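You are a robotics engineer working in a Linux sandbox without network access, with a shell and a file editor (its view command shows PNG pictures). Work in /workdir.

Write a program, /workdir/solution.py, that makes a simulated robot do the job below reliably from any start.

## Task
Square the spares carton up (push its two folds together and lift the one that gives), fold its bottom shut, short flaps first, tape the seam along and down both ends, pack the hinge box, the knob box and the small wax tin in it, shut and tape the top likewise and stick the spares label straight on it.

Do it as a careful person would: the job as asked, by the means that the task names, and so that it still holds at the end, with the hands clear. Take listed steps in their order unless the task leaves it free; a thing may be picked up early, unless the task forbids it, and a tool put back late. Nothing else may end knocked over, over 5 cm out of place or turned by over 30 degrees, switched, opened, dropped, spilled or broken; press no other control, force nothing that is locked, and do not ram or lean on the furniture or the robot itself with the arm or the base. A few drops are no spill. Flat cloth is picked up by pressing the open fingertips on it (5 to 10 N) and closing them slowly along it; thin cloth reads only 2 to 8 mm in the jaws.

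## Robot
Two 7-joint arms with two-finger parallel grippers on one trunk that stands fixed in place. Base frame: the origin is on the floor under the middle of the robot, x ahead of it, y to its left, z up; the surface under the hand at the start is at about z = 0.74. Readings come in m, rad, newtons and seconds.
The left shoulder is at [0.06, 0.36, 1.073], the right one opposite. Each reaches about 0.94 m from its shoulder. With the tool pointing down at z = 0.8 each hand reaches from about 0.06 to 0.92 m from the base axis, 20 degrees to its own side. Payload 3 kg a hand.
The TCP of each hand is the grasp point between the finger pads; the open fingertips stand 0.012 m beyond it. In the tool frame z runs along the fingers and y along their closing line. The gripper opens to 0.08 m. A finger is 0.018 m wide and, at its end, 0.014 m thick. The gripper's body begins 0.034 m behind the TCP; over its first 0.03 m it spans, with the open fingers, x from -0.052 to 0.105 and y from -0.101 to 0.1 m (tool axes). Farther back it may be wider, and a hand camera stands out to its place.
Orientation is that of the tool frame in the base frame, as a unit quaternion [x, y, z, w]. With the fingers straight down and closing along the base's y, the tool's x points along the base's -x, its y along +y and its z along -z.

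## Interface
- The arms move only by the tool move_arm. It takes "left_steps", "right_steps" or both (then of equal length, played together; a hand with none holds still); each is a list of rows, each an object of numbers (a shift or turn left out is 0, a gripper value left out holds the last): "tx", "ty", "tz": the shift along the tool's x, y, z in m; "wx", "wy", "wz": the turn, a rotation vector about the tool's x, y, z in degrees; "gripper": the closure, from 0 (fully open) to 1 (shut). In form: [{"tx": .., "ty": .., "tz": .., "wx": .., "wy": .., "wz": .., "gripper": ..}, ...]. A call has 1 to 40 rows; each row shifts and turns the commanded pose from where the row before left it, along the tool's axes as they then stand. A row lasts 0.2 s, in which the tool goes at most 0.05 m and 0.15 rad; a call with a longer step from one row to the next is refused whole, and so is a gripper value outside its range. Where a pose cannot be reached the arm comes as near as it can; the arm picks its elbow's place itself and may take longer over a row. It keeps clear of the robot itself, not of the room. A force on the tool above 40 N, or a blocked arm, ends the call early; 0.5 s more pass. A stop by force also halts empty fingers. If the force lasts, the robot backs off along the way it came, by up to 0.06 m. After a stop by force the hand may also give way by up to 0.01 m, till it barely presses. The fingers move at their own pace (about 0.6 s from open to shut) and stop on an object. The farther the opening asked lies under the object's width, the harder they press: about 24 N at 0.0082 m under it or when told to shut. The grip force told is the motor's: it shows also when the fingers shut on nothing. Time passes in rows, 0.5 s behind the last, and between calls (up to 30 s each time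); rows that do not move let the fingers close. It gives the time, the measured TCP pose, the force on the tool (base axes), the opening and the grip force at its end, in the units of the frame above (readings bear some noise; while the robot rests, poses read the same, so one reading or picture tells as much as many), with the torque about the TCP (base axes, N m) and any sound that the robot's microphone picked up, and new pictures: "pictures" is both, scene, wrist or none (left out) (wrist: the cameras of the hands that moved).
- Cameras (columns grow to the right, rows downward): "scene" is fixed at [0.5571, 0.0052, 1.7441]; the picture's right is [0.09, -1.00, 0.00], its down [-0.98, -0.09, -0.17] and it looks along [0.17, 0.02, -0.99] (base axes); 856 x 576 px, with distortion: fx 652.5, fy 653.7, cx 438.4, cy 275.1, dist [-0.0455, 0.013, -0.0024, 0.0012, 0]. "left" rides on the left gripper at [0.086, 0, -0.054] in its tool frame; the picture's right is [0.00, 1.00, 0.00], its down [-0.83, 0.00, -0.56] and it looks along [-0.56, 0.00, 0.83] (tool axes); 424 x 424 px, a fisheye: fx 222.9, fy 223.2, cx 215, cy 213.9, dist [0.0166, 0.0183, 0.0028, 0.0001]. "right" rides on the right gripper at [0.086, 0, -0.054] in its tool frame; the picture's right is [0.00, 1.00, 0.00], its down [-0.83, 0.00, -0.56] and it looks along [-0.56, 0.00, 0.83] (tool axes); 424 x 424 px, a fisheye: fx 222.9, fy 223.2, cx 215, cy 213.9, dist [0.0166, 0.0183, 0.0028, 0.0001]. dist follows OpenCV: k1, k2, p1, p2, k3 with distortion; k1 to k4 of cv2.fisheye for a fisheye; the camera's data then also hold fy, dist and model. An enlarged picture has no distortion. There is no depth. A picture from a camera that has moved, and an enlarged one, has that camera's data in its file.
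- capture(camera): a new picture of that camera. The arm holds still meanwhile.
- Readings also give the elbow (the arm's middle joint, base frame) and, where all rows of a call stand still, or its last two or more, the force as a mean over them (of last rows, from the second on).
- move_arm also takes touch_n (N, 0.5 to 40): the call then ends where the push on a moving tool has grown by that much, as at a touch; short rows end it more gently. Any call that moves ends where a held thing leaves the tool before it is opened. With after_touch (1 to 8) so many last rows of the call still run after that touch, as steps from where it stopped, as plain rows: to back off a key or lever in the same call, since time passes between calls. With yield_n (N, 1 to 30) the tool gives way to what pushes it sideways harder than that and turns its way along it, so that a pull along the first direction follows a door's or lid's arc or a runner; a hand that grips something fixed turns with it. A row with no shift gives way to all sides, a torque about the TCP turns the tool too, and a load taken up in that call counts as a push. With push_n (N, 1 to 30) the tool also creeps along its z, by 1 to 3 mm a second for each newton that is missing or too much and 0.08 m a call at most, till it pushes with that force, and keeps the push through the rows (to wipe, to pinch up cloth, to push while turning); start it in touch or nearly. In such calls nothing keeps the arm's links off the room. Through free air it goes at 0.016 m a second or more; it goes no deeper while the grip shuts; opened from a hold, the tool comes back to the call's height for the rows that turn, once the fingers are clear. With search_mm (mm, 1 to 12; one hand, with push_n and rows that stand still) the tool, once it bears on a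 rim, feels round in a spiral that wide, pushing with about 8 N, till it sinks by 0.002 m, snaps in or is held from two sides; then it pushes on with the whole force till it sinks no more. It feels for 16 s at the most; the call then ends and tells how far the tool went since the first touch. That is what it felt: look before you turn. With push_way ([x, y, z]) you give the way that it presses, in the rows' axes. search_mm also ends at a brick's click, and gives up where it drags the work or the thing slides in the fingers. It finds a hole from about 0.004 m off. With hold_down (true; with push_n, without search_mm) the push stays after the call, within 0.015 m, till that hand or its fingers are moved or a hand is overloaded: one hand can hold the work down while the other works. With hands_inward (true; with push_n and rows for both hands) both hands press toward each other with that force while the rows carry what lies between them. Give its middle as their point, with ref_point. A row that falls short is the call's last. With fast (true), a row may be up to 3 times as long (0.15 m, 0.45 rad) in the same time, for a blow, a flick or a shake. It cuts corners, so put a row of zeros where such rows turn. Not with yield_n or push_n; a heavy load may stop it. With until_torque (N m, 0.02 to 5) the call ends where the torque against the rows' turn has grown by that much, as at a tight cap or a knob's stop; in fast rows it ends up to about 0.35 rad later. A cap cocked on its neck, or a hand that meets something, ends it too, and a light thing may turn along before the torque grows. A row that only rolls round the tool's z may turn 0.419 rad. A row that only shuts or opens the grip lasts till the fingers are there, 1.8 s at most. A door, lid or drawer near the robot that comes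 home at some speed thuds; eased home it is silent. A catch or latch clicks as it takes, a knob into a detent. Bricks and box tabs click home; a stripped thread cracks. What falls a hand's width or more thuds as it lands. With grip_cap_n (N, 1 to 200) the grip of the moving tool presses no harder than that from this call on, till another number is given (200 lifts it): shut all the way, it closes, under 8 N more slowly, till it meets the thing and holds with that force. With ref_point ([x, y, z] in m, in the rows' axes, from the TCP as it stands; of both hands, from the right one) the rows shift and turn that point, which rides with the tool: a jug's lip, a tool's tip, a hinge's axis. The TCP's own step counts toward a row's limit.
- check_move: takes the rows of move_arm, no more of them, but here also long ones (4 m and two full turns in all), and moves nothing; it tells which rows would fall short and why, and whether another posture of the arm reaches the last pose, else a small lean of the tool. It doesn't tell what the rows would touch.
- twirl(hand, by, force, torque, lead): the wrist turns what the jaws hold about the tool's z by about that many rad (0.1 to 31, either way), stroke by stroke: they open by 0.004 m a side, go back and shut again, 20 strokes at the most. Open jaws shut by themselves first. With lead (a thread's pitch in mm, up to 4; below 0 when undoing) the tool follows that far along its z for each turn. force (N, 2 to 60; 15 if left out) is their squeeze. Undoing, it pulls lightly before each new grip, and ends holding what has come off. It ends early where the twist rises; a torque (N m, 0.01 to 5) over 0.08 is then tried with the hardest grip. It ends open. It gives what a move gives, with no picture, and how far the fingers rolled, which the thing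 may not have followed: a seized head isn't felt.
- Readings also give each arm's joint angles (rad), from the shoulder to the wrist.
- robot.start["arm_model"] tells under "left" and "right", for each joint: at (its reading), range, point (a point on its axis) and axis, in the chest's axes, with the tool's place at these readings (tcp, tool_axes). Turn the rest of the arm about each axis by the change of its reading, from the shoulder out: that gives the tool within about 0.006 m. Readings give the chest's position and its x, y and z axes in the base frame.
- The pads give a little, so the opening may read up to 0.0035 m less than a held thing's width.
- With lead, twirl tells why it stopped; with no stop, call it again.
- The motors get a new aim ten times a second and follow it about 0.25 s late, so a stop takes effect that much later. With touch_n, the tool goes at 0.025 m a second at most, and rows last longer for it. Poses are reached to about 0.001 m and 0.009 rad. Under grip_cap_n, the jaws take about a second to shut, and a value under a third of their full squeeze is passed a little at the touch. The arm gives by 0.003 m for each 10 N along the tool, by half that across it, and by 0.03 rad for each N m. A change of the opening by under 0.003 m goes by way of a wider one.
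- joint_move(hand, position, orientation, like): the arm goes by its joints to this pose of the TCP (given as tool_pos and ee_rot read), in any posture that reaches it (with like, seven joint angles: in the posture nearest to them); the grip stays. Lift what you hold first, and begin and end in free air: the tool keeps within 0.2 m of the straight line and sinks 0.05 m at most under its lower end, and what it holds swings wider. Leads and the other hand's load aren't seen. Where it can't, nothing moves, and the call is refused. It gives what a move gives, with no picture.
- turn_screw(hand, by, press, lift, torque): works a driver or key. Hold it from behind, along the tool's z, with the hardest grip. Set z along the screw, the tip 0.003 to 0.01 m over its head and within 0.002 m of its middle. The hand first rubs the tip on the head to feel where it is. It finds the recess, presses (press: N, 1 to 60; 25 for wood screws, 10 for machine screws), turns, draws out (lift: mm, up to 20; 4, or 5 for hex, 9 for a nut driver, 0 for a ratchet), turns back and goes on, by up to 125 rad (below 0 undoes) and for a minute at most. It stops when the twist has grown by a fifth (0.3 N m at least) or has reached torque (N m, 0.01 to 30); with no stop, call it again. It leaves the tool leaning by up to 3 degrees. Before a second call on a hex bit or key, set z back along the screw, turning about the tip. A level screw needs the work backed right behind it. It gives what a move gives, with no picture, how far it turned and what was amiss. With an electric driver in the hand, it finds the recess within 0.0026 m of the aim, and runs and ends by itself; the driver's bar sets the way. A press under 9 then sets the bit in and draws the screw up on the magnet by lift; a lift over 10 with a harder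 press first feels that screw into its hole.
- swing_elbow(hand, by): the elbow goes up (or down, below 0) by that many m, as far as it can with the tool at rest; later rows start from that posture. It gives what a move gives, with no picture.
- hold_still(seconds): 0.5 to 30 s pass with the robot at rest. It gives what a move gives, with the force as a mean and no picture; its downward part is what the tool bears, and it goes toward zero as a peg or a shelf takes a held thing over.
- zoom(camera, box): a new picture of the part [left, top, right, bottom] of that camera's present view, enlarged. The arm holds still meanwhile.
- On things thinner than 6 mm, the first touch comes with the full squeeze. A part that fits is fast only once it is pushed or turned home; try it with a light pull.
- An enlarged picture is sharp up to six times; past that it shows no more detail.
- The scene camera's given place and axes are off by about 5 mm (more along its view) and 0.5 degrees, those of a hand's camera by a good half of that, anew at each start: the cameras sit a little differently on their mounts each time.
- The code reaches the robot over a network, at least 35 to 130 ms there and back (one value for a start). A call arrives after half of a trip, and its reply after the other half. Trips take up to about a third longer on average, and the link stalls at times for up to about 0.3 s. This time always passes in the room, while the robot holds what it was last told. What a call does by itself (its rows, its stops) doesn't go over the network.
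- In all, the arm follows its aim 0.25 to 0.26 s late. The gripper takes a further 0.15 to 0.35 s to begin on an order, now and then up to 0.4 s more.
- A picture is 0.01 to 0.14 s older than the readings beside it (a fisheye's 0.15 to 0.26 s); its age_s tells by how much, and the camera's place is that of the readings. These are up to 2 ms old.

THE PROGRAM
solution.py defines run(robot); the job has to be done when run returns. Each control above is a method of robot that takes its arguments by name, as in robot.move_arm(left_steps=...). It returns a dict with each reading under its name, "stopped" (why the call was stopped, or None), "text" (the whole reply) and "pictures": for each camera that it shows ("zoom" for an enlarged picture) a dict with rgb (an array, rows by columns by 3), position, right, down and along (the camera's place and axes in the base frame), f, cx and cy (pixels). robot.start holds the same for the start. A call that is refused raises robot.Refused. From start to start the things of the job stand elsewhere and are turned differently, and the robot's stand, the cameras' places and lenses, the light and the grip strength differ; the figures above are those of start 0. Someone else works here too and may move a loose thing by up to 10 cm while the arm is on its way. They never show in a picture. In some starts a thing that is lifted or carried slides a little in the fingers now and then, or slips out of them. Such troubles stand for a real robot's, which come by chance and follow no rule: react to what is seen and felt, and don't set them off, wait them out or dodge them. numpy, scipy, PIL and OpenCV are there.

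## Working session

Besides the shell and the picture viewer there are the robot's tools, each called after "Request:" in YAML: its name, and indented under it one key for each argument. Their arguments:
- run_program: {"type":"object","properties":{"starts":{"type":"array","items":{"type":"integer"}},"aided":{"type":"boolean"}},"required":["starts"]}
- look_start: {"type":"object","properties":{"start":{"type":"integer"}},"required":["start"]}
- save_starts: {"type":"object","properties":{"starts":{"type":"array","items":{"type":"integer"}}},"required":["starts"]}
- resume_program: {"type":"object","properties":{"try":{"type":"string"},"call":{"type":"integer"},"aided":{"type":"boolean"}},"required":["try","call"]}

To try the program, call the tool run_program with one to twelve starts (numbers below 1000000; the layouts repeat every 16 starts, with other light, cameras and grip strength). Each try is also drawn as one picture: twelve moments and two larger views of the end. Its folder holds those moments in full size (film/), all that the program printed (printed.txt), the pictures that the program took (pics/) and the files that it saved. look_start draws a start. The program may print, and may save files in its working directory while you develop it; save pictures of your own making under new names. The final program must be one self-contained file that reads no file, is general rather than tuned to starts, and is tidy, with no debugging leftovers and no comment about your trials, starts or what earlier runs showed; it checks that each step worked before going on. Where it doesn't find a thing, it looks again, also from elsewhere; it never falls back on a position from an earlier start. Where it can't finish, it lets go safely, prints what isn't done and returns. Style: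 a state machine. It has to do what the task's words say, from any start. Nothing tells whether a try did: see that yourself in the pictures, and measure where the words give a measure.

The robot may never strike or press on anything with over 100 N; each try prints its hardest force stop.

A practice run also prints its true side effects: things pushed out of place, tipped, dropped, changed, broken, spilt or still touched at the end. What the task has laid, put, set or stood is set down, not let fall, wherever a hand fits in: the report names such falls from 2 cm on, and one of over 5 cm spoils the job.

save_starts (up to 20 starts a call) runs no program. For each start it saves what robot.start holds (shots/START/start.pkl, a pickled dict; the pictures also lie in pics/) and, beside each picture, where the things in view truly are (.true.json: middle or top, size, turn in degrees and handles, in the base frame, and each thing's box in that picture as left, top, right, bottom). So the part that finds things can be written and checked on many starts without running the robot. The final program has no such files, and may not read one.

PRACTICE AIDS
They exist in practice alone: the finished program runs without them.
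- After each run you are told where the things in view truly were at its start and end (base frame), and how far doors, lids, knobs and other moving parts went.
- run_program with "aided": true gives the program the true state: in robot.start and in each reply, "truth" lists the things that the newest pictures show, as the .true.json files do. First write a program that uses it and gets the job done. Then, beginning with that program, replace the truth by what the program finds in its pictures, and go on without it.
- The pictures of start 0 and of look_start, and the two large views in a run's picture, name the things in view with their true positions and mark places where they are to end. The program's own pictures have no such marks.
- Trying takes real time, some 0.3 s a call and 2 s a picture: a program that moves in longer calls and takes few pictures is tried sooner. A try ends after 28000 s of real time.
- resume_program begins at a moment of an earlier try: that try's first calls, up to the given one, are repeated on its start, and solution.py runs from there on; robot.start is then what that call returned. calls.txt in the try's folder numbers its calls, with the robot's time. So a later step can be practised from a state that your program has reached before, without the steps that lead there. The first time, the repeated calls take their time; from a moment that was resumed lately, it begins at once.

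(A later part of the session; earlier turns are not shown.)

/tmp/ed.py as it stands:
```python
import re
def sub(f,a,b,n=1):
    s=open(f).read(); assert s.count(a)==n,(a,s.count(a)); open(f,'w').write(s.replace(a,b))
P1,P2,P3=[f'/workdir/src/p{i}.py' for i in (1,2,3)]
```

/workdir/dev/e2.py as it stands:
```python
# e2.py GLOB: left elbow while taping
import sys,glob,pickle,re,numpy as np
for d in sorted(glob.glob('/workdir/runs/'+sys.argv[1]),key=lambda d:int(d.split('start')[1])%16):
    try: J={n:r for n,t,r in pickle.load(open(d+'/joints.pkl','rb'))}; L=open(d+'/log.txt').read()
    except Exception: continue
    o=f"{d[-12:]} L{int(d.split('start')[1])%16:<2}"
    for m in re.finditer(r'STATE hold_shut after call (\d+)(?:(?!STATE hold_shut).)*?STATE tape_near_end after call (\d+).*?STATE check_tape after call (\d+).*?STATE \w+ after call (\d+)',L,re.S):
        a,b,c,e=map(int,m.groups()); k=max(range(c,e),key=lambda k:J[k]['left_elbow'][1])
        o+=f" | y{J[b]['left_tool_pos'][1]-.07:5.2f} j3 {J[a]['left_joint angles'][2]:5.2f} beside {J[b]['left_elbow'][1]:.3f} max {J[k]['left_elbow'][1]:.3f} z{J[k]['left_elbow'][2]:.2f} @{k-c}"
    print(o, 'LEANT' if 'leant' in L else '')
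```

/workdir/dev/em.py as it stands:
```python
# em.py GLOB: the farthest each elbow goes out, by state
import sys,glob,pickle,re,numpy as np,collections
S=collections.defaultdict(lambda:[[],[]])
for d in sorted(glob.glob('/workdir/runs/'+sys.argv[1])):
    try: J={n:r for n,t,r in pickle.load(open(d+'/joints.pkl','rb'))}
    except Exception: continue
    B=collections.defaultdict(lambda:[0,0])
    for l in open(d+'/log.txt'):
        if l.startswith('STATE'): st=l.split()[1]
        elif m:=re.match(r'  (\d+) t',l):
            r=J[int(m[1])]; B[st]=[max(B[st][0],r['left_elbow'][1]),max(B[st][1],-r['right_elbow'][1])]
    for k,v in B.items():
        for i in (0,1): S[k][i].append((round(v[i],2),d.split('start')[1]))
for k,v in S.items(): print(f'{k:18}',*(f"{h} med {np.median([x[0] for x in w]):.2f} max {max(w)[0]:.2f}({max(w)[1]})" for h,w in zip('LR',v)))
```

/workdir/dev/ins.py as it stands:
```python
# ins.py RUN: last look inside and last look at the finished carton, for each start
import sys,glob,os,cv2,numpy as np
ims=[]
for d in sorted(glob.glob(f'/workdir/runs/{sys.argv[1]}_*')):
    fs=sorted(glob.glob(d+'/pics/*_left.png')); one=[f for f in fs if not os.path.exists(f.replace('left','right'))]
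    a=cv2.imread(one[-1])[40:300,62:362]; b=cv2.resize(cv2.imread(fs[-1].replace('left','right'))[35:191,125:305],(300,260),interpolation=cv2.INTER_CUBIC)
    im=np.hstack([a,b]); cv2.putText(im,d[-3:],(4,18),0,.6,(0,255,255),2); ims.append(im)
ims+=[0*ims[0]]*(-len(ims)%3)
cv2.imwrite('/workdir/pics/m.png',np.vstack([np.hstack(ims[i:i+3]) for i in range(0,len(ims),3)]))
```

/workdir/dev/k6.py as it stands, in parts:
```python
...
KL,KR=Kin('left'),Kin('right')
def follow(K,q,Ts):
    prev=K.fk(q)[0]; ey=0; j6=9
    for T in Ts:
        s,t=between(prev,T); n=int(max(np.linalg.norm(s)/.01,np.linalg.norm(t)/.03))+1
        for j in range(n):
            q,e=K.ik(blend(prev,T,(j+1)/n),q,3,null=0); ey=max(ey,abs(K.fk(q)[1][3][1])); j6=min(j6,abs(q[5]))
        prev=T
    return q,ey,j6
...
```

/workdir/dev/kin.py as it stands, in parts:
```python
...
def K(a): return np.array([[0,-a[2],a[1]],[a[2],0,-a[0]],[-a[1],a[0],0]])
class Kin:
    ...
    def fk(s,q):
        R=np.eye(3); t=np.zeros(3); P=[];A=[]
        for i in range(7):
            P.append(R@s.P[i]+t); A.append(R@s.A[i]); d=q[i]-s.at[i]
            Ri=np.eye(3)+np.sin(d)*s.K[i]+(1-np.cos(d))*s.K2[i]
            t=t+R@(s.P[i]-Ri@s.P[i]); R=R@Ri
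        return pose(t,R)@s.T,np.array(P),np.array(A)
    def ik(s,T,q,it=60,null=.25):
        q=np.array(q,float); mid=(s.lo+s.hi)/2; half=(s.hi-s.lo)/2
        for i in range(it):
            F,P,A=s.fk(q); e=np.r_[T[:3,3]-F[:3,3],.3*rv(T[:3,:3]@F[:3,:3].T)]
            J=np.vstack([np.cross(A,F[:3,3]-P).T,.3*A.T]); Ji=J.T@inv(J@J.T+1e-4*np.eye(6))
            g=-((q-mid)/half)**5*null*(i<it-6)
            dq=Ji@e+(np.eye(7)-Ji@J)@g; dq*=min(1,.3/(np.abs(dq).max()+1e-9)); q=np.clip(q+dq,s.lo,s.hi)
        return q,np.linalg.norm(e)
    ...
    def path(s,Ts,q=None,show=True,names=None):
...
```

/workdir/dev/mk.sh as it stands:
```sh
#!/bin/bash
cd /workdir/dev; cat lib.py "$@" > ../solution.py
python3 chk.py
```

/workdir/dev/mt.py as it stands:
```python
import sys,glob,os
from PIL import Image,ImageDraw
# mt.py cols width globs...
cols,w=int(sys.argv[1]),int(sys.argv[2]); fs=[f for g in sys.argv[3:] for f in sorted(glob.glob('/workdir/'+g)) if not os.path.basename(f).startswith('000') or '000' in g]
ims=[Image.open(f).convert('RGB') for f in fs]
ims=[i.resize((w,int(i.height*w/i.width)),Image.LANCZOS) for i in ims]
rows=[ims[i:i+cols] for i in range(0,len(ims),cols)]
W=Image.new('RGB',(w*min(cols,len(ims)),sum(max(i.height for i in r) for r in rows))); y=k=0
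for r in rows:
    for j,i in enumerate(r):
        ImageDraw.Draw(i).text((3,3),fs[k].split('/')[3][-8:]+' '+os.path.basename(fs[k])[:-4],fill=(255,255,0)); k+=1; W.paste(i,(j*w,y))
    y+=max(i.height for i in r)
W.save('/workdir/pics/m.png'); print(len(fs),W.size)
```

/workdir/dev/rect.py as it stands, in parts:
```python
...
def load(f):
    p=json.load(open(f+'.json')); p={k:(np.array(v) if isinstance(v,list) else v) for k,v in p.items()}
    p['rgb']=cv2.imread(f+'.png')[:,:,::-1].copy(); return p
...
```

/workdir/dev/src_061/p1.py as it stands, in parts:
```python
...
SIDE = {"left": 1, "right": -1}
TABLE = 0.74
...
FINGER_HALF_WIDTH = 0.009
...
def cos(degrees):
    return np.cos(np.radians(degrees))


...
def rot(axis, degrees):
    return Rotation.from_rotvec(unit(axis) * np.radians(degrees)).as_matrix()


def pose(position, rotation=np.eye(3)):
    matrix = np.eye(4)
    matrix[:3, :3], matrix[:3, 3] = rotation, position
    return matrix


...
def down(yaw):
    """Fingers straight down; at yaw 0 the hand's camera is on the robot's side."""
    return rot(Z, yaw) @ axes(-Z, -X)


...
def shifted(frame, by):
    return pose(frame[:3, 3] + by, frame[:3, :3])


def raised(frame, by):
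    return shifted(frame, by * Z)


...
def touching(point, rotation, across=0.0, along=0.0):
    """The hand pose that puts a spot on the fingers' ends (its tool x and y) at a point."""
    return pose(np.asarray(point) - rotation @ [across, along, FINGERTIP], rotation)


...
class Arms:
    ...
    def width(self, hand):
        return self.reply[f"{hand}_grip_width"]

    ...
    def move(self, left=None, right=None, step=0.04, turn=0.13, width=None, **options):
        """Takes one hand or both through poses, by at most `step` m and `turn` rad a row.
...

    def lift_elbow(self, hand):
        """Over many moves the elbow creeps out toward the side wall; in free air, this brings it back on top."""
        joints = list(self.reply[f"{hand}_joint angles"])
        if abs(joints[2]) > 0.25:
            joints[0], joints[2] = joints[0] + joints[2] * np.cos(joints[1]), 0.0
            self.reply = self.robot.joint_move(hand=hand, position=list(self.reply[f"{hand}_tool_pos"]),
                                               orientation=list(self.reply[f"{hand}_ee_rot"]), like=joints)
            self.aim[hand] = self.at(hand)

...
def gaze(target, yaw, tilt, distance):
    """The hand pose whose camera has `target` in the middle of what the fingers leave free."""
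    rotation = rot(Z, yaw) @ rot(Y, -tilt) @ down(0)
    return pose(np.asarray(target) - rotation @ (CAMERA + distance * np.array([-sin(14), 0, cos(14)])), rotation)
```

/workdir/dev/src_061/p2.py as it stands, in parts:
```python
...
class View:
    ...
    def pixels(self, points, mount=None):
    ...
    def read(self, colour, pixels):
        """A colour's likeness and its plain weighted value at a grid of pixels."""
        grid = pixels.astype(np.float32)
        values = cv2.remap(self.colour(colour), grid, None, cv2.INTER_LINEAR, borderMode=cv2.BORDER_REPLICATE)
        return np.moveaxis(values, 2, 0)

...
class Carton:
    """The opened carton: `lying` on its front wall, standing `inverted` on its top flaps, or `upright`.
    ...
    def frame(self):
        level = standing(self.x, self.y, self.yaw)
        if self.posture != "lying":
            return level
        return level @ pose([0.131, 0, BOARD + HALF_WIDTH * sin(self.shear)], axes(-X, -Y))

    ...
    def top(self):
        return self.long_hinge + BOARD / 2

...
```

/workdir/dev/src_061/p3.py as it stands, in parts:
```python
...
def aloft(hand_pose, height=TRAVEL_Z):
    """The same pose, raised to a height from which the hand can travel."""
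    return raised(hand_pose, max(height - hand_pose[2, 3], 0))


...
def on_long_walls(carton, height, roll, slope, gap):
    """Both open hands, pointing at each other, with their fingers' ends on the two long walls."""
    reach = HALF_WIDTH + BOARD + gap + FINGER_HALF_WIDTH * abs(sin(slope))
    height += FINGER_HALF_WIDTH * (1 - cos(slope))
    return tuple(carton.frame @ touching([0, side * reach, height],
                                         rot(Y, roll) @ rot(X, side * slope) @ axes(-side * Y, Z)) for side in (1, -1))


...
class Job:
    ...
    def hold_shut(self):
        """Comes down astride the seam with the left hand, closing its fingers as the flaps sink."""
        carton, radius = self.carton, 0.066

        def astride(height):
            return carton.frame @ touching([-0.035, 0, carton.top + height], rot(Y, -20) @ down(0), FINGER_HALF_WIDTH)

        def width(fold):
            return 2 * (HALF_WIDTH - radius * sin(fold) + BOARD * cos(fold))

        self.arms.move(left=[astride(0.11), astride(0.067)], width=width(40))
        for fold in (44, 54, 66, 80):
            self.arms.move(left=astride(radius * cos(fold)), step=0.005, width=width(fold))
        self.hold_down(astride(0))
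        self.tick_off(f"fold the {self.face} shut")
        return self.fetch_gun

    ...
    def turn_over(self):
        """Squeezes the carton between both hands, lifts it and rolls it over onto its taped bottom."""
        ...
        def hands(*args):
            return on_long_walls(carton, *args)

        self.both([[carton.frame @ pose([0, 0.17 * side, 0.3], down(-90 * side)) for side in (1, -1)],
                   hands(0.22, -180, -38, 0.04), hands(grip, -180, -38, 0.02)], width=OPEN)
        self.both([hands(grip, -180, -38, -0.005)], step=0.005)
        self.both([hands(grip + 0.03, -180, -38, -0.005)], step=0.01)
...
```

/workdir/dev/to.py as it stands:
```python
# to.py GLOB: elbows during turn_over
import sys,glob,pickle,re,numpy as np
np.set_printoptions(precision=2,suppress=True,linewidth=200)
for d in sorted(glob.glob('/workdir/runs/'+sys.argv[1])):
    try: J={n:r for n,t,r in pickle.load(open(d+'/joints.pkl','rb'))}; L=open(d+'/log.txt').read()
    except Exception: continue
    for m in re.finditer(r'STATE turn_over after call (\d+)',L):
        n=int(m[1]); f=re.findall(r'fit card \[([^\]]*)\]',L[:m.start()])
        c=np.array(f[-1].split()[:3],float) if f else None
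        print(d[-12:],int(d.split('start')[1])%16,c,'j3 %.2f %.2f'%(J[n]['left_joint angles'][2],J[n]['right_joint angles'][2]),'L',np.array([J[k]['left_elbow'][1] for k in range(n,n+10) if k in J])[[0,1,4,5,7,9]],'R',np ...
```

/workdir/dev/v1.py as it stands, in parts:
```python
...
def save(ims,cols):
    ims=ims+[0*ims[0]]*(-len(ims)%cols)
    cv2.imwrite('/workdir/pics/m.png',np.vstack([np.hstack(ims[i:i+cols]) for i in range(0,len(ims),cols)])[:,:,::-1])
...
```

```bash
cd /workdir && grep -n -B7 -A3 "leant" runs/059_start305/log.txt | cut -c1-250 | head -40; python3 - <<'E'
import pickle,re
d='/workdir/runs/059_start305'
J={n:r for n,t,r in pickle.load(open(d+'/joints.pkl','rb'))}
for m in re.finditer(r'\n  (\d+) t[^\n]*leant',open(d+'/log.txt').read()):
    n=int(m[1])
    for k in (n-2,n-1,n,n+1): print(k,J[k]['left_elbow'],J[k]['left_joint angles'],J[k]['left_tool_pos'])
E
grep -c "hardest" runs/05[0-9]*/log.txt runs/060*/log.txt | grep -v ":0"; sed -n 274,444p src/p3.py
```

```text
450-  307 t775 roll:1321<tape_near_end:1404<logged:1719 R[ 0.353 -0.047  0.934] f[ 0.6 -0.4 -4.3] w21.6 HEARD rip [left_still pressing with: 17]
451-  308 t780 push:261<meet:1314<tape_near_end:1405 R[ 0.367 -0.047  0.934] f[-3.9 -0.3 -4.7] w21.6 HEARD rip [left_still pressing with: 17]
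452-  309 t782 roll:1321<tape_near_end:1406<logged:1719 R[ 0.367 -0.049  0.895] f[-6.6  0.8 -4. ] w21.6 HEARD rip [left_still pressing with: 17]
453-  310 t785 tape_near_end:1409<logged:1719 R[ 0.405 -0.049  0.936] f[-3.7 -0.6 -4.3] w21.6 [left_still pressing with: 17]
454-  311 t787 tape_near_end:1409<logged:1719 R[ 0.429 -0.049  0.954] f[-3.8  0.7 -5.2] w21.6 HEARD snap [left_still pressing with: 17]
455-STATE check_tape after call 311 t787 upright
456-  312 t790 put_gun_back:1342<check_tape:1416<logged:1719 R[ 0.398 -0.05   1.081] f[-0.3  0.2 -4.2] w21.6 [left_still pressing with: 17]
457:  313 t792 put_gun_back:1344<check_tape:1416<logged:1719 L[0.64  0.05  0.971] f[ 0.3 -0.2  0.6] w31.1 [the left forearm leant on something, up to 12 N: ]
458:  314 t798 put_gun_back:1346<check_tape:1416<logged:1719 R[ 0.601 -0.475  1.03 ] f[ 0.9  0.  -4.1] w21.6 [the left forearm leant on something, up to 18 N: ]
459:  315 t803 set_down:919<put_gun_back:1347<check_tape:1416 R[ 0.666 -0.573  0.792] f[-0.4  1.2 -3.6] w21.6 [the left forearm leant on something, up to 18 N: ]
460:  316 t805 feel:251<set_down:920<put_gun_back:1347 R[ 0.666 -0.573  0.77 ] f[-0.5  0.3 -4.9] w21.6 TOUCH 3 ( [the left forearm leant on something, up to 16 N: ]
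461:  317 t806 feel:251<set_down:920<put_gun_back:1347 R[ 0.666 -0.573  0.768] f[-0.8 -0.4 -1.3] w21.6 g43 TOUCH 1 ( [the left forearm leant on something, up to 7 N: ]
462:  318 t807 grip:231<release:913<set_down:921 R[ 0.666 -0.574  0.768] f[0.3 0.  0.4] w38.3 [the left forearm leant on something, up to 5 N: ]
463:  319 t809 set_down:923<put_gun_back:1347<check_tape:1416 R[ 0.666 -0.573  0.858] f[ 0.4  0.  -0.2] w38.3 [the left forearm leant on something, up to 8 N: ]
464:  320 t813 views:785<inspect:834<check_tape:1417 L[0.555 0.102 1.12 ] f[-0.7 -0.6  0.2] w31.1 R[ 0.555 -0.2    1.119] f[-0.3 -1.   0. ] w38.3 [the left forearm leant on something, up to 14 N: ]
465-  321 t814 rest:236<views:786<inspect:834 L[0.555 0.102 1.12 ] f[-0.4  0.1 -0.5] w31.1 R[ 0.555 -0.2    1.119] f[0.6 0.4 0.5] w38.3
466-  322 t819 lift_elbow:243<inspect:837<check_tape:1417 JM [ 0.4  0.3  0.   2.3  0.   0.6 -0.6] -> [ 0.4 -0.2 -0.   2.3  0.4  0.7 -0.9]
467-  323 t820 lift_elbow:243<inspect:837<check_tape:1417 JM [ 0.2 -0.3  0.   2.3  0.6  0.8 -1.2] -> [ 0.2 -0.3  0.1  2.3  0.5  0.8 -1.1]
311 [0.3448, 0.4068, 1.2254] [-0.396, 0.92, 0.923, 1.925, 0.087, 0.36, -1.438] [0.6421, 0.012, 0.8595]
312 [0.3448, 0.4068, 1.2254] [-0.396, 0.92, 0.923, 1.925, 0.087, 0.36, -1.438] [0.6421, 0.0119, 0.8595]
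313 [0.2897, 0.4348, 1.2919] [-0.614, 0.698, 1.103, 1.997, 0.154, 0.541, -1.4] [0.6405, 0.0495, 0.9713]
314 [0.2917, 0.4353, 1.2901] [-0.618, 0.698, 1.105, 2.0, 0.155, 0.541, -1.401] [0.6401, 0.0495, 0.9715]
312 [0.3448, 0.4068, 1.2254] [-0.396, 0.92, 0.923, 1.925, 0.087, 0.36, -1.438] [0.6421, 0.0119, 0.8595]
313 [0.2897, 0.4348, 1.2919] [-0.614, 0.698, 1.103, 1.997, 0.154, 0.541, -1.4] [0.6405, 0.0495, 0.9713]
314 [0.2917, 0.4353, 1.2901] [-0.618, 0.698, 1.105, 2.0, 0.155, 0.541, -1.401] [0.6401, 0.0495, 0.9715]
315 [0.2907, 0.434, 1.2923] [-0.618, 0.696, 1.105, 2.0, 0.155, 0.541, -1.401] [0.6402, 0.0496, 0.9716]
313 [0.2897, 0.4348, 1.2919] [-0.614, 0.698, 1.103, 1.997, 0.154, 0.541, -1.4] [0.6405, 0.0495, 0.9713]
314 [0.2917, 0.4353, 1.2901] [-0.618, 0.698, 1.105, 2.0, 0.155, 0.541, -1.401] [0.6401, 0.0495, 0.9715]
315 [0.2907, 0.434, 1.2923] [-0.618, 0.696, 1.105, 2.0, 0.155, 0.541, -1.401] [0.6402, 0.0496, 0.9716]
316 [0.2904, 0.434, 1.2939] [-0.616, 0.696, 1.105, 2.0, 0.155, 0.538, -1.398] [0.6401, 0.0494, 0.9717]
314 [0.2917, 0.4353, 1.2901] [-0.618, 0.698, 1.105, 2.0, 0.155, 0.541, -1.401] [0.6401, 0.0495, 0.9715]
315 [0.2907, 0.434, 1.2923] [-0.618, 0.696, 1.105, 2.0, 0.155, 0.541, -1.401] [0.6402, 0.0496, 0.9716]
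316 [0.2904, 0.434, 1.2939] [-0.616, 0.696, 1.105, 2.0, 0.155, 0.538, -1.398] [0.6401, 0.0494, 0.9717]
317 [0.2904, 0.434, 1.2939] [-0.616, 0.696, 1.105, 2.0, 0.155, 0.538, -1.398] [0.6401, 0.0494, 0.9716]
315 [0.2907, 0.434, 1.2923] [-0.618, 0.696, 1.105, 2.0, 0.155, 0.541, -1.401] [0.6402, 0.0496, 0.9716]
316 [0.2904, 0.434, 1.2939] [-0.616, 0.696, 1.105, 2.0, 0.155, 0.538, -1.398] [0.6401, 0.0494, 0.9717]
317 [0.2904, 0.434, 1.2939] [-0.616, 0.696, 1.105, 2.0, 0.155, 0.538, -1.398] [0.6401, 0.0494, 0.9716]
318 [0.2898, 0.4338, 1.2886] [-0.614, 0.696, 1.105, 2.0, 0.155, 0.538, -1.398] [0.6401, 0.0494, 0.9716]
316 [0.2904, 0.434, 1.2939] [-0.616, 0.696, 1.105, 2.0, 0.155, 0.538, -1.398] [0.6401, 0.0494, 0.9717]
317 [0.2904, 0.434, 1.2939] [-0.616, 0.696, 1.105, 2.0, 0.155, 0.538, -1.398] [0.6401, 0.0494, 0.9716]
318 [0.2898, 0.4338, 1.2886] [-0.614, 0.696, 1.105, 2.0, 0.155, 0.538, -1.398] [0.6401, 0.0494, 0.9716]
319 [0.2914, 0.4307, 1.2912] [-0.614, 0.698, 1.105, 2.0, 0.155, 0.538, -1.398] [0.64, 0.0492, 0.9716]
317 [0.2904, 0.434, 1.2939] [-0.616, 0.696, 1.105, 2.0, 0.155, 0.538, -1.398] [0.6401, 0.0494, 0.9716]
318 [0.2898, 0.4338, 1.2886] [-0.614, 0.696, 1.105, 2.0, 0.155, 0.538, -1.398] [0.6401, 0.0494, 0.9716]
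319 [0.2914, 0.4307, 1.2912] [-0.614, 0.698, 1.105, 2.0, 0.155, 0.538, -1.398] [0.64, 0.0492, 0.9716]
320 [0.1176, 0.4185, 1.3892] [-1.731, 0.309, 2.208, 2.283, 0.017, 0.648, -0.611] [0.5547, 0.1023, 1.1201]
318 [0.2898, 0.4338, 1.2886] [-0.614, 0.696, 1.105, 2.0, 0.155, 0.538, -1.398] [0.6401, 0.0494, 0.9716]
319 [0.2914, 0.4307, 1.2912] [-0.614, 0.698, 1.105, 2.0, 0.155, 0.538, -1.398] [0.64, 0.0492, 0.9716]
320 [0.1176, 0.4185, 1.3892] [-1.731, 0.309, 2.208, 2.283, 0.017, 0.648, -0.611] [0.5547, 0.1023, 1.1201]
321 [0.1176, 0.4185, 1.3892] [-1.731, 0.307, 2.208, 2.281, 0.019, 0.648, -0.613] [0.5547, 0.1022, 1.1202]
    def grasp_for(self, hand, item, place, most_lean=35):
        """The most upright grasp of an item that the arm reaches, or None."""
        centre = carry(standing(*place), [0, 0, item.size[2] - 0.004])
        away = heading(centre - self.arms.shoulder(hand))
        yaws = away + np.arange(0, 360, 30) if item is TIN else place[2] + np.array([0, 180])
        others = [other for other in self.unpacked if other is not item]
        for lean in range(0, most_lean + 1, 5):
            options = []
            for yaw in yaws:
                pitch, roll = lean * np.clip(2 * cos(away - yaw), -1, 1), min(lean, 12) * sin(away - yaw)
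                grasp = pose(centre + 0.0001 * lean * Z, rot(Z, yaw) @ rot(Y, -pitch) @ rot(X, roll) @ down(0))
                if pitch <= 20 and self.arms.reaches(hand, grasp, 0.005):
                    fingers = carry(grasp, [[0, -0.045, 0], [0, 0.045, 0]])
                    room = min([0.025] + [other.gap(self.places[other], fingers).min() for other in others])
                    options.append((room - 0.00002 * abs(wrap(yaw - away + 60 * SIDE[hand])), grasp))
            if options:
                return max(options, key=lambda option: option[0])[1]
        return None

    def pick_up(self, hand, thing, grasp_at, width):
        """Grasps a thing that is `width` wide and lifts it a little; `grasp_at` gives the grasp for its place."""
        def grasp_or_stop(place):
            if (grasp := grasp_at(place)) is None:
                raise Setback(f"the {thing.name} is out of reach")
            return grasp

        place = self.close_in(hand, thing, lambda place: backed(grasp_or_stop(place), 0.12), OPEN)
        grasp = grasp_or_stop(place)
        self.arms.move(**{hand: backed(grasp, 0.05)}, step=0.025, width=width + 0.022)
        if self.arms.move(**{hand: grasp}, step=0.01, touch_n=8):
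            raise Setback(f"the fingers came down on something by the {thing.name}")
        if abs(self.arms.grip(hand, 0) - width) > 0.005:
            self.arms.grip(hand, OPEN)
            raise Setback(f"the fingers missed the {thing.name}")
        self.held[hand] = thing, np.linalg.inv(standing(*place)) @ self.arms.at(hand)
        self.arms.load[hand] = GUN_WEIGHT if thing is GUN else 1.3
        self.arms.move(**{hand: raised(grasp, 0.06)}, step=0.012)
        if self.arms.width(hand) < width - 0.006:
            raise Setback(f"the {thing.name} slipped out")

    def forget(self, hand):
        self.held.pop(hand, None)
        self.arms.load[hand] = 0.0

    def release(self, hand):
        """Opens the fingers just enough to leave what they hold."""
        self.forget(hand)
        self.arms.grip(hand, self.arms.width(hand) + 0.016)

    def set_down(self, hand, place):
        """Lowers what the hand holds till it stands at a place, and leaves it there."""
        thing, grasp = self.held[hand]
        target = standing(*place) @ grasp
        self.arms.move(**{hand: [aloft(target, self.arms.at(hand)[2, 3]), raised(target, 0.025)]}, step=0.03, turn=0.1)
        self.arms.feel(hand, raised(target, -0.006), 1.5 + self.arms.load[hand] * 0.6)
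        self.release(hand)
        self.places[thing] = place
        self.arms.move(**{hand: backed(self.arms.at(hand), 0.09)}, step=0.025)

    def room_at(self, item, place):
        """How far an item at a place, with fingers at its sides, would be from the other things."""
        rim = np.concatenate([item.rim(place), item.rim(place, -item.size[0], 0.04)])
        others = [(other, self.places[other]) for other in (*self.unpacked, FLAT) if other is not item]
        return min(other.gap(where, rim).min() for other, where in others)

    def is_parked(self, item, place):
        """Whether an item is out of the way of the work and can be picked from straight above."""
        return (item.rim(place)[:, 1].min() > self.station_y + 0.24
                and FLAT.gap(self.places[FLAT], item.rim(place)).min() > 0.025
                and self.grasp_for("left", item, place, 5) is not None)

    def parking_place(self, item):
        """The roomiest place to the left of the work for the item that the left hand holds."""
        now, shoulder = self.places[item], self.arms.shoulder("left")
        options = []
        for x, y, turn in product(np.arange(0.57, 0.83, 0.025), np.arange(0.28, 0.46, 0.025), (0, 40, -40)):
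            y += self.station_y
            swing = heading([x, y] - shoulder[:2]) - heading(now[:2] - shoulder[:2])
            place = np.array([x, y, now[2] + swing + turn, TABLE])
            xs, ys, _ = item.rim(place).T
            if xs.min() > 0.53 and self.station_y + 0.25 < ys.min() and ys.max() < self.station_y + 0.49:
                cost = 0.02 * np.linalg.norm(place[:2] - now[:2]) + 0.00005 * abs(turn)
                options.append((cost - min(self.room_at(item, place), 0.045), place))
        for _, place in sorted(options, key=lambda option: option[0]):
            if (self.arms.reaches("left", standing(*place) @ self.held["left"][1], 0.01) and self.is_parked(item, place)
                    and self.grasp_for("left", item, place + [0.01, 0, 0, 0], 0) is not None):
                return place
        raise Setback(f"there is no room for the {item.name}")

    def pull_nearer(self, item):
        """Slides an item that is too far off to be grasped toward the robot, with the fingertips on its lid."""
        hand = min(SIDE, key=lambda hand: np.linalg.norm(self.places[item][:2] - self.arms.shoulder(hand)[:2]))

        def contact(place):
            away = heading(place[:2] - self.arms.shoulder(hand)[:2])
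            for lean, forward in (*product((30, 37, 45), (0.006, -0.002)), (45, -0.01), (45, -0.016)):
                spot = standing(*place[:2], away, place[3]) @ touching(
                    [forward, 0, item.size[2]], rot(Y, -lean) @ down(180), across=-FINGER_HALF_WIDTH)
                if self.arms.reaches(hand, spot):
                    return spot
            raise Setback(f"the {item.name} is out of reach")

        def merit(shift):
            graspable = self.grasp_for(hand, item, place + 0.8 * shift, 30) is not None
            return graspable, min(self.room_at(item, place + shift), 0.01) - 0.05 * np.linalg.norm(shift)

        place = self.close_in(hand, item, lambda place: backed(contact(place), 0.12), OPEN)
        back = heading(self.arms.shoulder(hand)[:2] - place[:2])
        shift = max((length * np.array([cos(back + swerve), sin(back + swerve), 0, 0])
                     for length in (0.03, 0.045, 0.06, 0.08) for swerve in (0, 30, -30, 55, -55)), key=merit)
        spot = contact(place)
        self.arms.move(**{hand: raised(spot, 0.015)}, step=0.025, width=0)
        self.arms.move(**{hand: spot}, step=0.008)
        self.arms.push(hand, -Z, 12)
        self.arms.move(**{hand: shifted(self.arms.aim[hand], [*shift[:2], 0])}, step=0.008)
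        self.arms.move(**{hand: backed(raised(self.arms.aim[hand], 0.02), 0.06)}, step=0.02)
        self.places[item] = place + shift
        if not self.locate(item, self.views(**{hand: backed(spot, 0.13)}, width=OPEN)):
            raise Setback(f"the {item.name} is not where it was")
        if np.linalg.norm((self.places[item] - place)[:2]) < 0.006:
            raise Setback(f"the {item.name} will not slide")

    # The states.

    def survey(self):
        """Finds everything, learns from the flat carton how the cameras sit and chooses where to work."""
        views = self.find([FLAT, GUN, LABEL, *ITEMS])
        x, y = self.places[FLAT][:2]
        for reach, yaw, tilt in ((0.17, 70, -8), (0, -60, 27)):
            views += self.views(**{hand: gaze([x, y + reach * side, TABLE + 0.04], yaw * side, tilt, 0.42)
                                   for hand, side in SIDE.items()})
        numbers, score = fit(views, FLAT.colour, FLAT.model, [*self.places[FLAT], *np.zeros(12)],
                             [0.02, 0.02, 5, 0.0001] + ([0.002] * 3 + [0.004] * 3) * 2, (6, 4, 3, 3), aligning=True)
        if score < 0.55:
            raise Setback("the views of the flat carton do not agree")
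        self.places[FLAT] = numbers[:4]
        for hand, mount in zip(SIDE, numbers[4:].reshape(2, 6)):
            self.mounts[hand][:] = mount
        roller = carry(standing(*self.places[GUN]), [[0.141, -0.05, 0], [0.037, 0.008, 0]])[:, 1] + [0.013, 0.054]
        feeder = carry(standing(*self.places[LABEL]), block((-0.06, 0.06), (-0.03, 0.085), [0]))[:, 1]
        self.station_y = max(roller.max() + 0.27, feeder.max() + 0.24, -0.05)
        return self.clear_space

    def clear_space(self):
        """Brings the things to be packed to the left of the work and within easy reach, the nearest first."""
        waiting = [item for item in ITEMS if not self.is_parked(item, self.places[item])]
        if not waiting:
            return self.place_flat
        item = min(waiting, key=lambda item: self.places[item][0])
        farther = self.places[item] + [0.006, 0, 0, 0]
        hand = next((hand for hand in SIDE if self.grasp_for(hand, item, farther) is not None), None)
        self.stand_by(*SIDE)
        if hand is None:
            self.pull_nearer(item)
            return self.clear_space
        self.pick_up(hand, item, lambda place: self.grasp_for(hand, item, place), item.size[1])
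        if hand == "left":
            self.set_down(hand, self.parking_place(item))
        else:
            x, y, _ = carry(standing(*self.places[FLAT]), [0, -0.03, 0])
            self.set_down(hand, np.array([x, y, self.places[item][2], TABLE + FLAT.size[2]]))
        return self.clear_space

    def stand_by(self, *hands):
        """Takes hands up and out of the way."""
        self.arms.move(**{hand: [aloft(self.arms.at(hand), TABLE + 0.2),
                                 pose([0.55, self.station_y + 0.33 * SIDE[hand], 1.1], down(-50 * SIDE[hand]))]
                          for hand in hands})
        for hand in hands:
            self.arms.lift_elbow(hand)
```

```bash
cd /workdir/dev && cat > /tmp/a.py <<'E'
import sys; sys.path.insert(0,'/workdir/dev')
from v1 import *
ims=[]
for n in (321,312,322,320):
  for z in (TABLE,):
    xs,ys=np.meshgrid(np.arange(1.3,.3,-.004),np.arange(1.0,-1.0,-.004),indexing='ij'); im=np.zeros((*xs.shape,3),np.uint8)
    for h,s in SIDE.items():
        v=load(f'/workdir/runs/061_start{n}/pics/002_{h}'); p=v.pixels(np.stack([xs,ys,0*xs+z],-1)).astype(np.float32)
        r=cv2.remap(v.picture['rgb'],p,None,cv2.INTER_LINEAR); im[ys*s>=0]=r[ys*s>=0]
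    for y in (.4,.5,.6,.7,.8):
        for s in (1,-1):
            c=int((1-y*s)/.004); cv2.line(im,(c,170),(c,215),(255,255,0),1); cv2.putText(im,str(int(y*10)),(c-4,228),0,.4,(255,255,0))
    cv2.putText(im,str(n),(230,20),0,.6,(255,255,0)); ims.append(im)
save(ims,2)
E
python3 /tmp/a.py; cd ..; for s in 288 256 304 306 290 305 273 296; do echo == $s $(python3 dev/em.py "05[189]_start$s" | awk '{split($6,a,"(");split($11,b,"("); if(a[1]>0.405)printf "L:%s %s; ",$1,a[1]; if(b[1]>0.425)printf "R:%s %s; ",$1,b[1]}'); done
```

```text
== 288 L:clear_space 0.44; L:tape_seam 0.48; L:tape_near_end 0.48; L:check_tape 0.50; L:turn_over 0.48; L:pack 0.42; R:press_label 0.44;
== 256 L:clear_space 0.44; L:tape_seam 0.47; L:tape_near_end 0.47; L:check_tape 0.48; L:pack 0.41;
== 304 L:clear_space 0.44; L:tape_seam 0.48; L:tape_near_end 0.48; L:check_tape 0.50; L:turn_over 0.44; L:pack 0.43; R:press_label 0.44;
== 306 L:square_up 0.42; L:tape_seam 0.48; L:tape_near_end 0.48; L:check_tape 0.49; L:turn_over 0.45;
== 290 L:tape_seam 0.49; L:tape_near_end 0.49; L:check_tape 0.50; L:turn_over 0.42; L:pack 0.43;
== 305 R:square_up 0.43; R:stand_up 0.43; R:fetch_gun 0.44; L:tape_seam 0.41; L:tape_near_end 0.41; L:check_tape 0.44; R:check_tape 0.46; R:turn_over 0.43;
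== 273 L:clear_space 0.41; R:stand_up 0.43; R:fetch_gun 0.44; R:tape_far_end 0.45; L:tape_seam 0.41; L:check_tape 0.43; R:check_tape 0.45; L:turn_over 0.41;
== 296 R:square_up 0.44; R:stand_up 0.43; R:fetch_gun 0.44; L:check_tape 0.43; R:check_tape 0.46; R:turn_over 0.44;
```

View /workdir/pics/m.png

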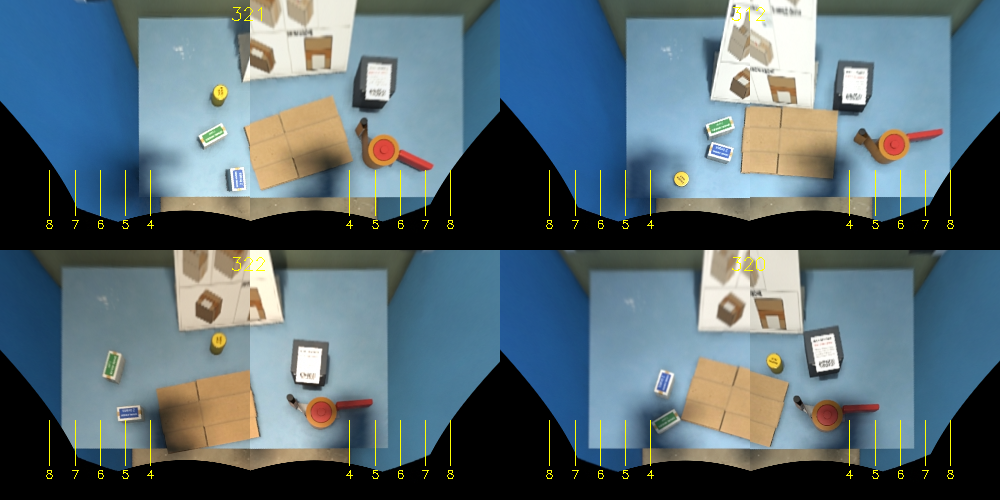

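```bash
cd /workdir/dev && cat > /tmp/a.py <<'E'
import sys; sys.path.insert(0,'/workdir/dev')
from k6 import *
def setj3(K,T,q,j3):
    q=np.array(q)
    for i in range(25):
        d=(q[2]-j3)*.6; q[0]+=d*np.cos(q[1]); q[2]-=d; q,e=K.ik(T,q,10,null=0)
    return q
def F(K,q,Ts):
    q,ey,j6=follow(K,q,Ts); return q,'%.3f(j6 %.2f)'%(ey,j6)
for cy,post in ((-.047,'upright'),(-.047,'inverted'),(.09,'upright'),(.09,'inverted')):
  c=Carton(post,.64,cy,0); print(cy,post)
  G=gaze([c.x,c.y,TABLE+.7*c.long_hinge],-60,27,.42)
  astride=lambda h:c.frame @ touching([-0.035, 0, c.top + h], rot(Y, -20) @ down(0), across=FINGER_HALF_WIDTH)
  beside=lambda h:c.frame @ touching([0, 0.06, c.top + h], rot(X, -42) @ down(-90), across=FINGER_HALF_WIDTH)
  for j3 in (.4,.1,-.1,-.2,-.35):
    q0=setj3(KL,G,[.3,-.2,0,2.2,.4,.8,-.9],j3)
    q,a=F(KL,q0,[astride(.11),astride(0)]); e=KL.fk(q)[1][3]; qa=q
    up=shifted(astride(0),[-.01,0,.047])
    q,b=F(KL,q,[up,pose(up[:3,3]+[-.02,.04,0],down(-45)),shifted(beside(.05),[-.04,.03,0]),beside(0)])
    q,d=F(KL,q,[raised(beside(0),.065),shifted(beside(0),[0,.04,.11])])
    q,g=F(KL,q,[aloft(shifted(beside(0),[0,.04,.11])),G])
    o=f'  j3 {j3:5.2f} astride elbow {e} {qa} beside {b} back {d} gaze {g} j3 {q[2]:.2f}'
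    if post=='inverted':
        H=lambda *a:on_long_walls(c,*a)[0]
        q,t=F(KL,q0,[c.frame@pose([0,.17,.3],down(-90)),H(.22,-180,-38,.04),H(.11,-180,-38,0),H(.2,-180,0,0)]); o+=' flip '+t
    print(o)
E
python3 /tmp/a.py
```

```text
-0.047 upright
  j3  0.40 astride elbow [0.28 0.24 1.28] [ 0.42  0.61  0.24  1.85 -0.73  0.51  1.22] beside 0.486(j6 0.36) back 0.486(j6 0.40) gaze 0.487(j6 0.57) j3 2.02
  j3  0.10 astride elbow [0.26 0.21 1.29] [ 0.63  0.6   0.01  1.87 -0.52  0.44  1.08] beside 0.446(j6 0.34) back 0.442(j6 0.37) gaze 0.441(j6 0.55) j3 2.21
  j3 -0.10 astride elbow [0.24 0.2  1.29] [ 0.78  0.6  -0.14  1.89 -0.35  0.41  0.98] beside 0.403(j6 0.37) back 0.396(j6 0.40) gaze 0.395(j6 0.61) j3 0.99
  j3 -0.20 astride elbow [0.24 0.19 1.29] [ 0.85  0.6  -0.21  1.89 -0.26  0.4   0.92] beside 0.378(j6 0.40) back 0.372(j6 0.44) gaze 0.371(j6 0.65) j3 0.81
  j3 -0.35 astride elbow [0.22 0.17 1.28] [ 0.96  0.62 -0.32  1.9  -0.12  0.39  0.82] beside 0.343(j6 0.40) back 0.343(j6 0.51) gaze 0.343(j6 0.71) j3 0.56
-0.047 inverted
  j3  0.40 astride elbow [0.26 0.27 1.31] [ 0.25  0.5   0.45  1.86 -0.71  0.66  1.16] beside 0.476(j6 0.47) back 0.469(j6 0.48) gaze 0.469(j6 0.67) j3 2.18 flip 0.464(j6 0.56)
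  j3  0.10 astride elbow [0.24 0.25 1.32] [ 0.49  0.46  0.18  1.87 -0.53  0.59  1.05] beside 0.377(j6 0.52) back 0.373(j6 0.54) gaze 0.373(j6 0.78) j3 0.85 flip 0.384(j6 0.72)
  j3 -0.10 astride elbow [0.23 0.23 1.32] [ 0.66  0.45 -0.    1.88 -0.4   0.56  0.97] beside 0.336(j6 0.58) back 0.340(j6 0.62) gaze 0.340(j6 0.83) j3 0.53 flip 0.360(j6 0.81)
  j3 -0.20 astride elbow [0.22 0.22 1.32] [ 0.75  0.45 -0.1   1.89 -0.33  0.55  0.93] beside 0.325(j6 0.57) back 0.329(j6 0.66) gaze 0.330(j6 0.83) j3 0.40 flip 0.366(j6 0.83)
  j3 -0.35 astride elbow [0.21 0.21 1.32] [ 0.88  0.46 -0.23  1.89 -0.23  0.54  0.86] beside 0.312(j6 0.55) back 0.317(j6 0.71) gaze 0.340(j6 0.82) j3 0.23 flip 0.376(j6 0.82)
0.09 upright
  j3  0.40 astride elbow [0.28 0.33 1.32] [-0.03  0.49  0.46  2.12 -0.98  0.4   1.23] beside 0.584(j6 0.41) back 0.577(j6 0.55) gaze 0.577(j6 0.75) j3 2.05
  j3  0.10 astride elbow [0.26 0.3  1.32] [ 0.23  0.45  0.19  2.15 -0.77  0.31  1.1 ] beside 0.527(j6 0.32) back 0.517(j6 0.48) gaze 0.516(j6 0.69) j3 2.26
  j3 -0.10 astride elbow [0.25 0.28 1.32] [ 0.41  0.44  0.02  2.17 -0.61  0.26  0.99] beside 0.456(j6 0.28) back 0.447(j6 0.52) gaze 0.442(j6 0.77) j3 0.95
  j3 -0.20 astride elbow [0.25 0.27 1.32] [ 0.49  0.43 -0.06  2.18 -0.52  0.25  0.93] beside 0.423(j6 0.26) back 0.419(j6 0.57) gaze 0.410(j6 0.82) j3 0.78
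  j3 -0.35 astride elbow [0.24 0.25 1.32] [ 0.61  0.44 -0.17  2.19 -0.39  0.22  0.83] beside 0.387(j6 0.24) back 0.385(j6 0.64) gaze 0.382(j6 0.88) j3 0.55
0.09 inverted
  j3  0.40 astride elbow [0.24 0.36 1.34] [-0.33  0.39  0.8   2.14 -0.86  0.55  1.1 ] beside 0.591(j6 0.55) back 0.578(j6 0.66) gaze 0.578(j6 0.86) j3 2.12 flip 0.503(j6 0.75)
  j3  0.10 astride elbow [0.22 0.32 1.35] [ 0.01  0.3   0.45  2.17 -0.64  0.46  0.97] beside 0.410(j6 0.47) back 0.408(j6 0.71) gaze 0.392(j6 0.99) j3 0.74 flip 0.433(j6 0.89)
  j3 -0.10 astride elbow [0.21 0.31 1.36] [ 0.22  0.27  0.24  2.18 -0.53  0.43  0.89] beside 0.368(j6 0.44) back 0.367(j6 0.79) gaze 0.367(j6 1.02) j3 0.44 flip 0.399(j6 0.96)
  j3 -0.20 astride elbow [0.21 0.3  1.36] [ 0.32  0.27  0.13  2.19 -0.47  0.41  0.85] beside 0.356(j6 0.43) back 0.360(j6 0.83) gaze 0.359(j6 1.00) j3 0.32 flip 0.384(j6 0.95)
  j3 -0.35 astride elbow [0.2  0.29 1.36] [ 0.48  0.26 -0.02  2.19 -0.39  0.4   0.8 ] beside 0.346(j6 0.42) back 0.351(j6 0.87) gaze 0.351(j6 0.98) j3 0.16 flip 0.401(j6 0.93)
```

```bash
cd /workdir
python3 - <<'E'
exec(open('/tmp/ed.py').read())
sub(P1,'''    def lift_elbow(self, hand):
        """Over many moves the elbow creeps out toward the side wall; in free air, this brings it back on top."""
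        joints = list(self.reply[f"{hand}_joint angles"])
        if abs(joints[2]) > 0.25:
            joints[0], joints[2] = joints[0] + joints[2] * np.cos(joints[1]), 0.0
''','''    def lift_elbow(self, hand, inward=0.0):
        """Over many moves the elbow creeps out toward the side wall; in free air, this brings it back on top.

        Before moves that swing it far out, the upper arm is to be rolled `inward` (rad) besides.
        """
        for _ in range(4):
            joints = list(self.reply[f"{hand}_joint angles"])
            if abs(joints[2] + inward) < 0.15:
                return
            joints[0], joints[2] = joints[0] + (joints[2] + inward) * np.cos(joints[1]), -inward
''')
sub(P3,'''        self.arms.move(left=[astride(0.11), astride(0.067)], width=width(40))
''','''        self.arms.lift_elbow("left", inward=0.25)
        self.arms.move(left=[astride(0.11), astride(0.067)], width=width(40))
''')
sub(P3,'''            return on_long_walls(carton, *args)

''','''            return on_long_walls(carton, *args)

        for hand in SIDE:
            self.arms.lift_elbow(hand, inward=0.1)
''')
E
ls runs/058*/ends* | head -30; python3 dev/mt.py 3 560 'runs/058_start2[578]*/ends_*.png'
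```

```text
runs/058_start256/ends_bottom.png
runs/058_start256/ends_top.png
runs/058_start273/ends_bottom.png
runs/058_start273/ends_top.png
runs/058_start287/ends_bottom.png
runs/058_start287/ends_top.png
runs/058_start288/ends_bottom.png
runs/058_start288/ends_top.png
runs/058_start293/ends_bottom.png
runs/058_start293/ends_top.png
runs/058_start294/ends_bottom.png
runs/058_start294/ends_top.png
runs/058_start295/ends_bottom.png
runs/058_start295/ends_top.png
runs/058_start298/ends_bottom.png
runs/058_start298/ends_top.png
8 (1680, 840)
```

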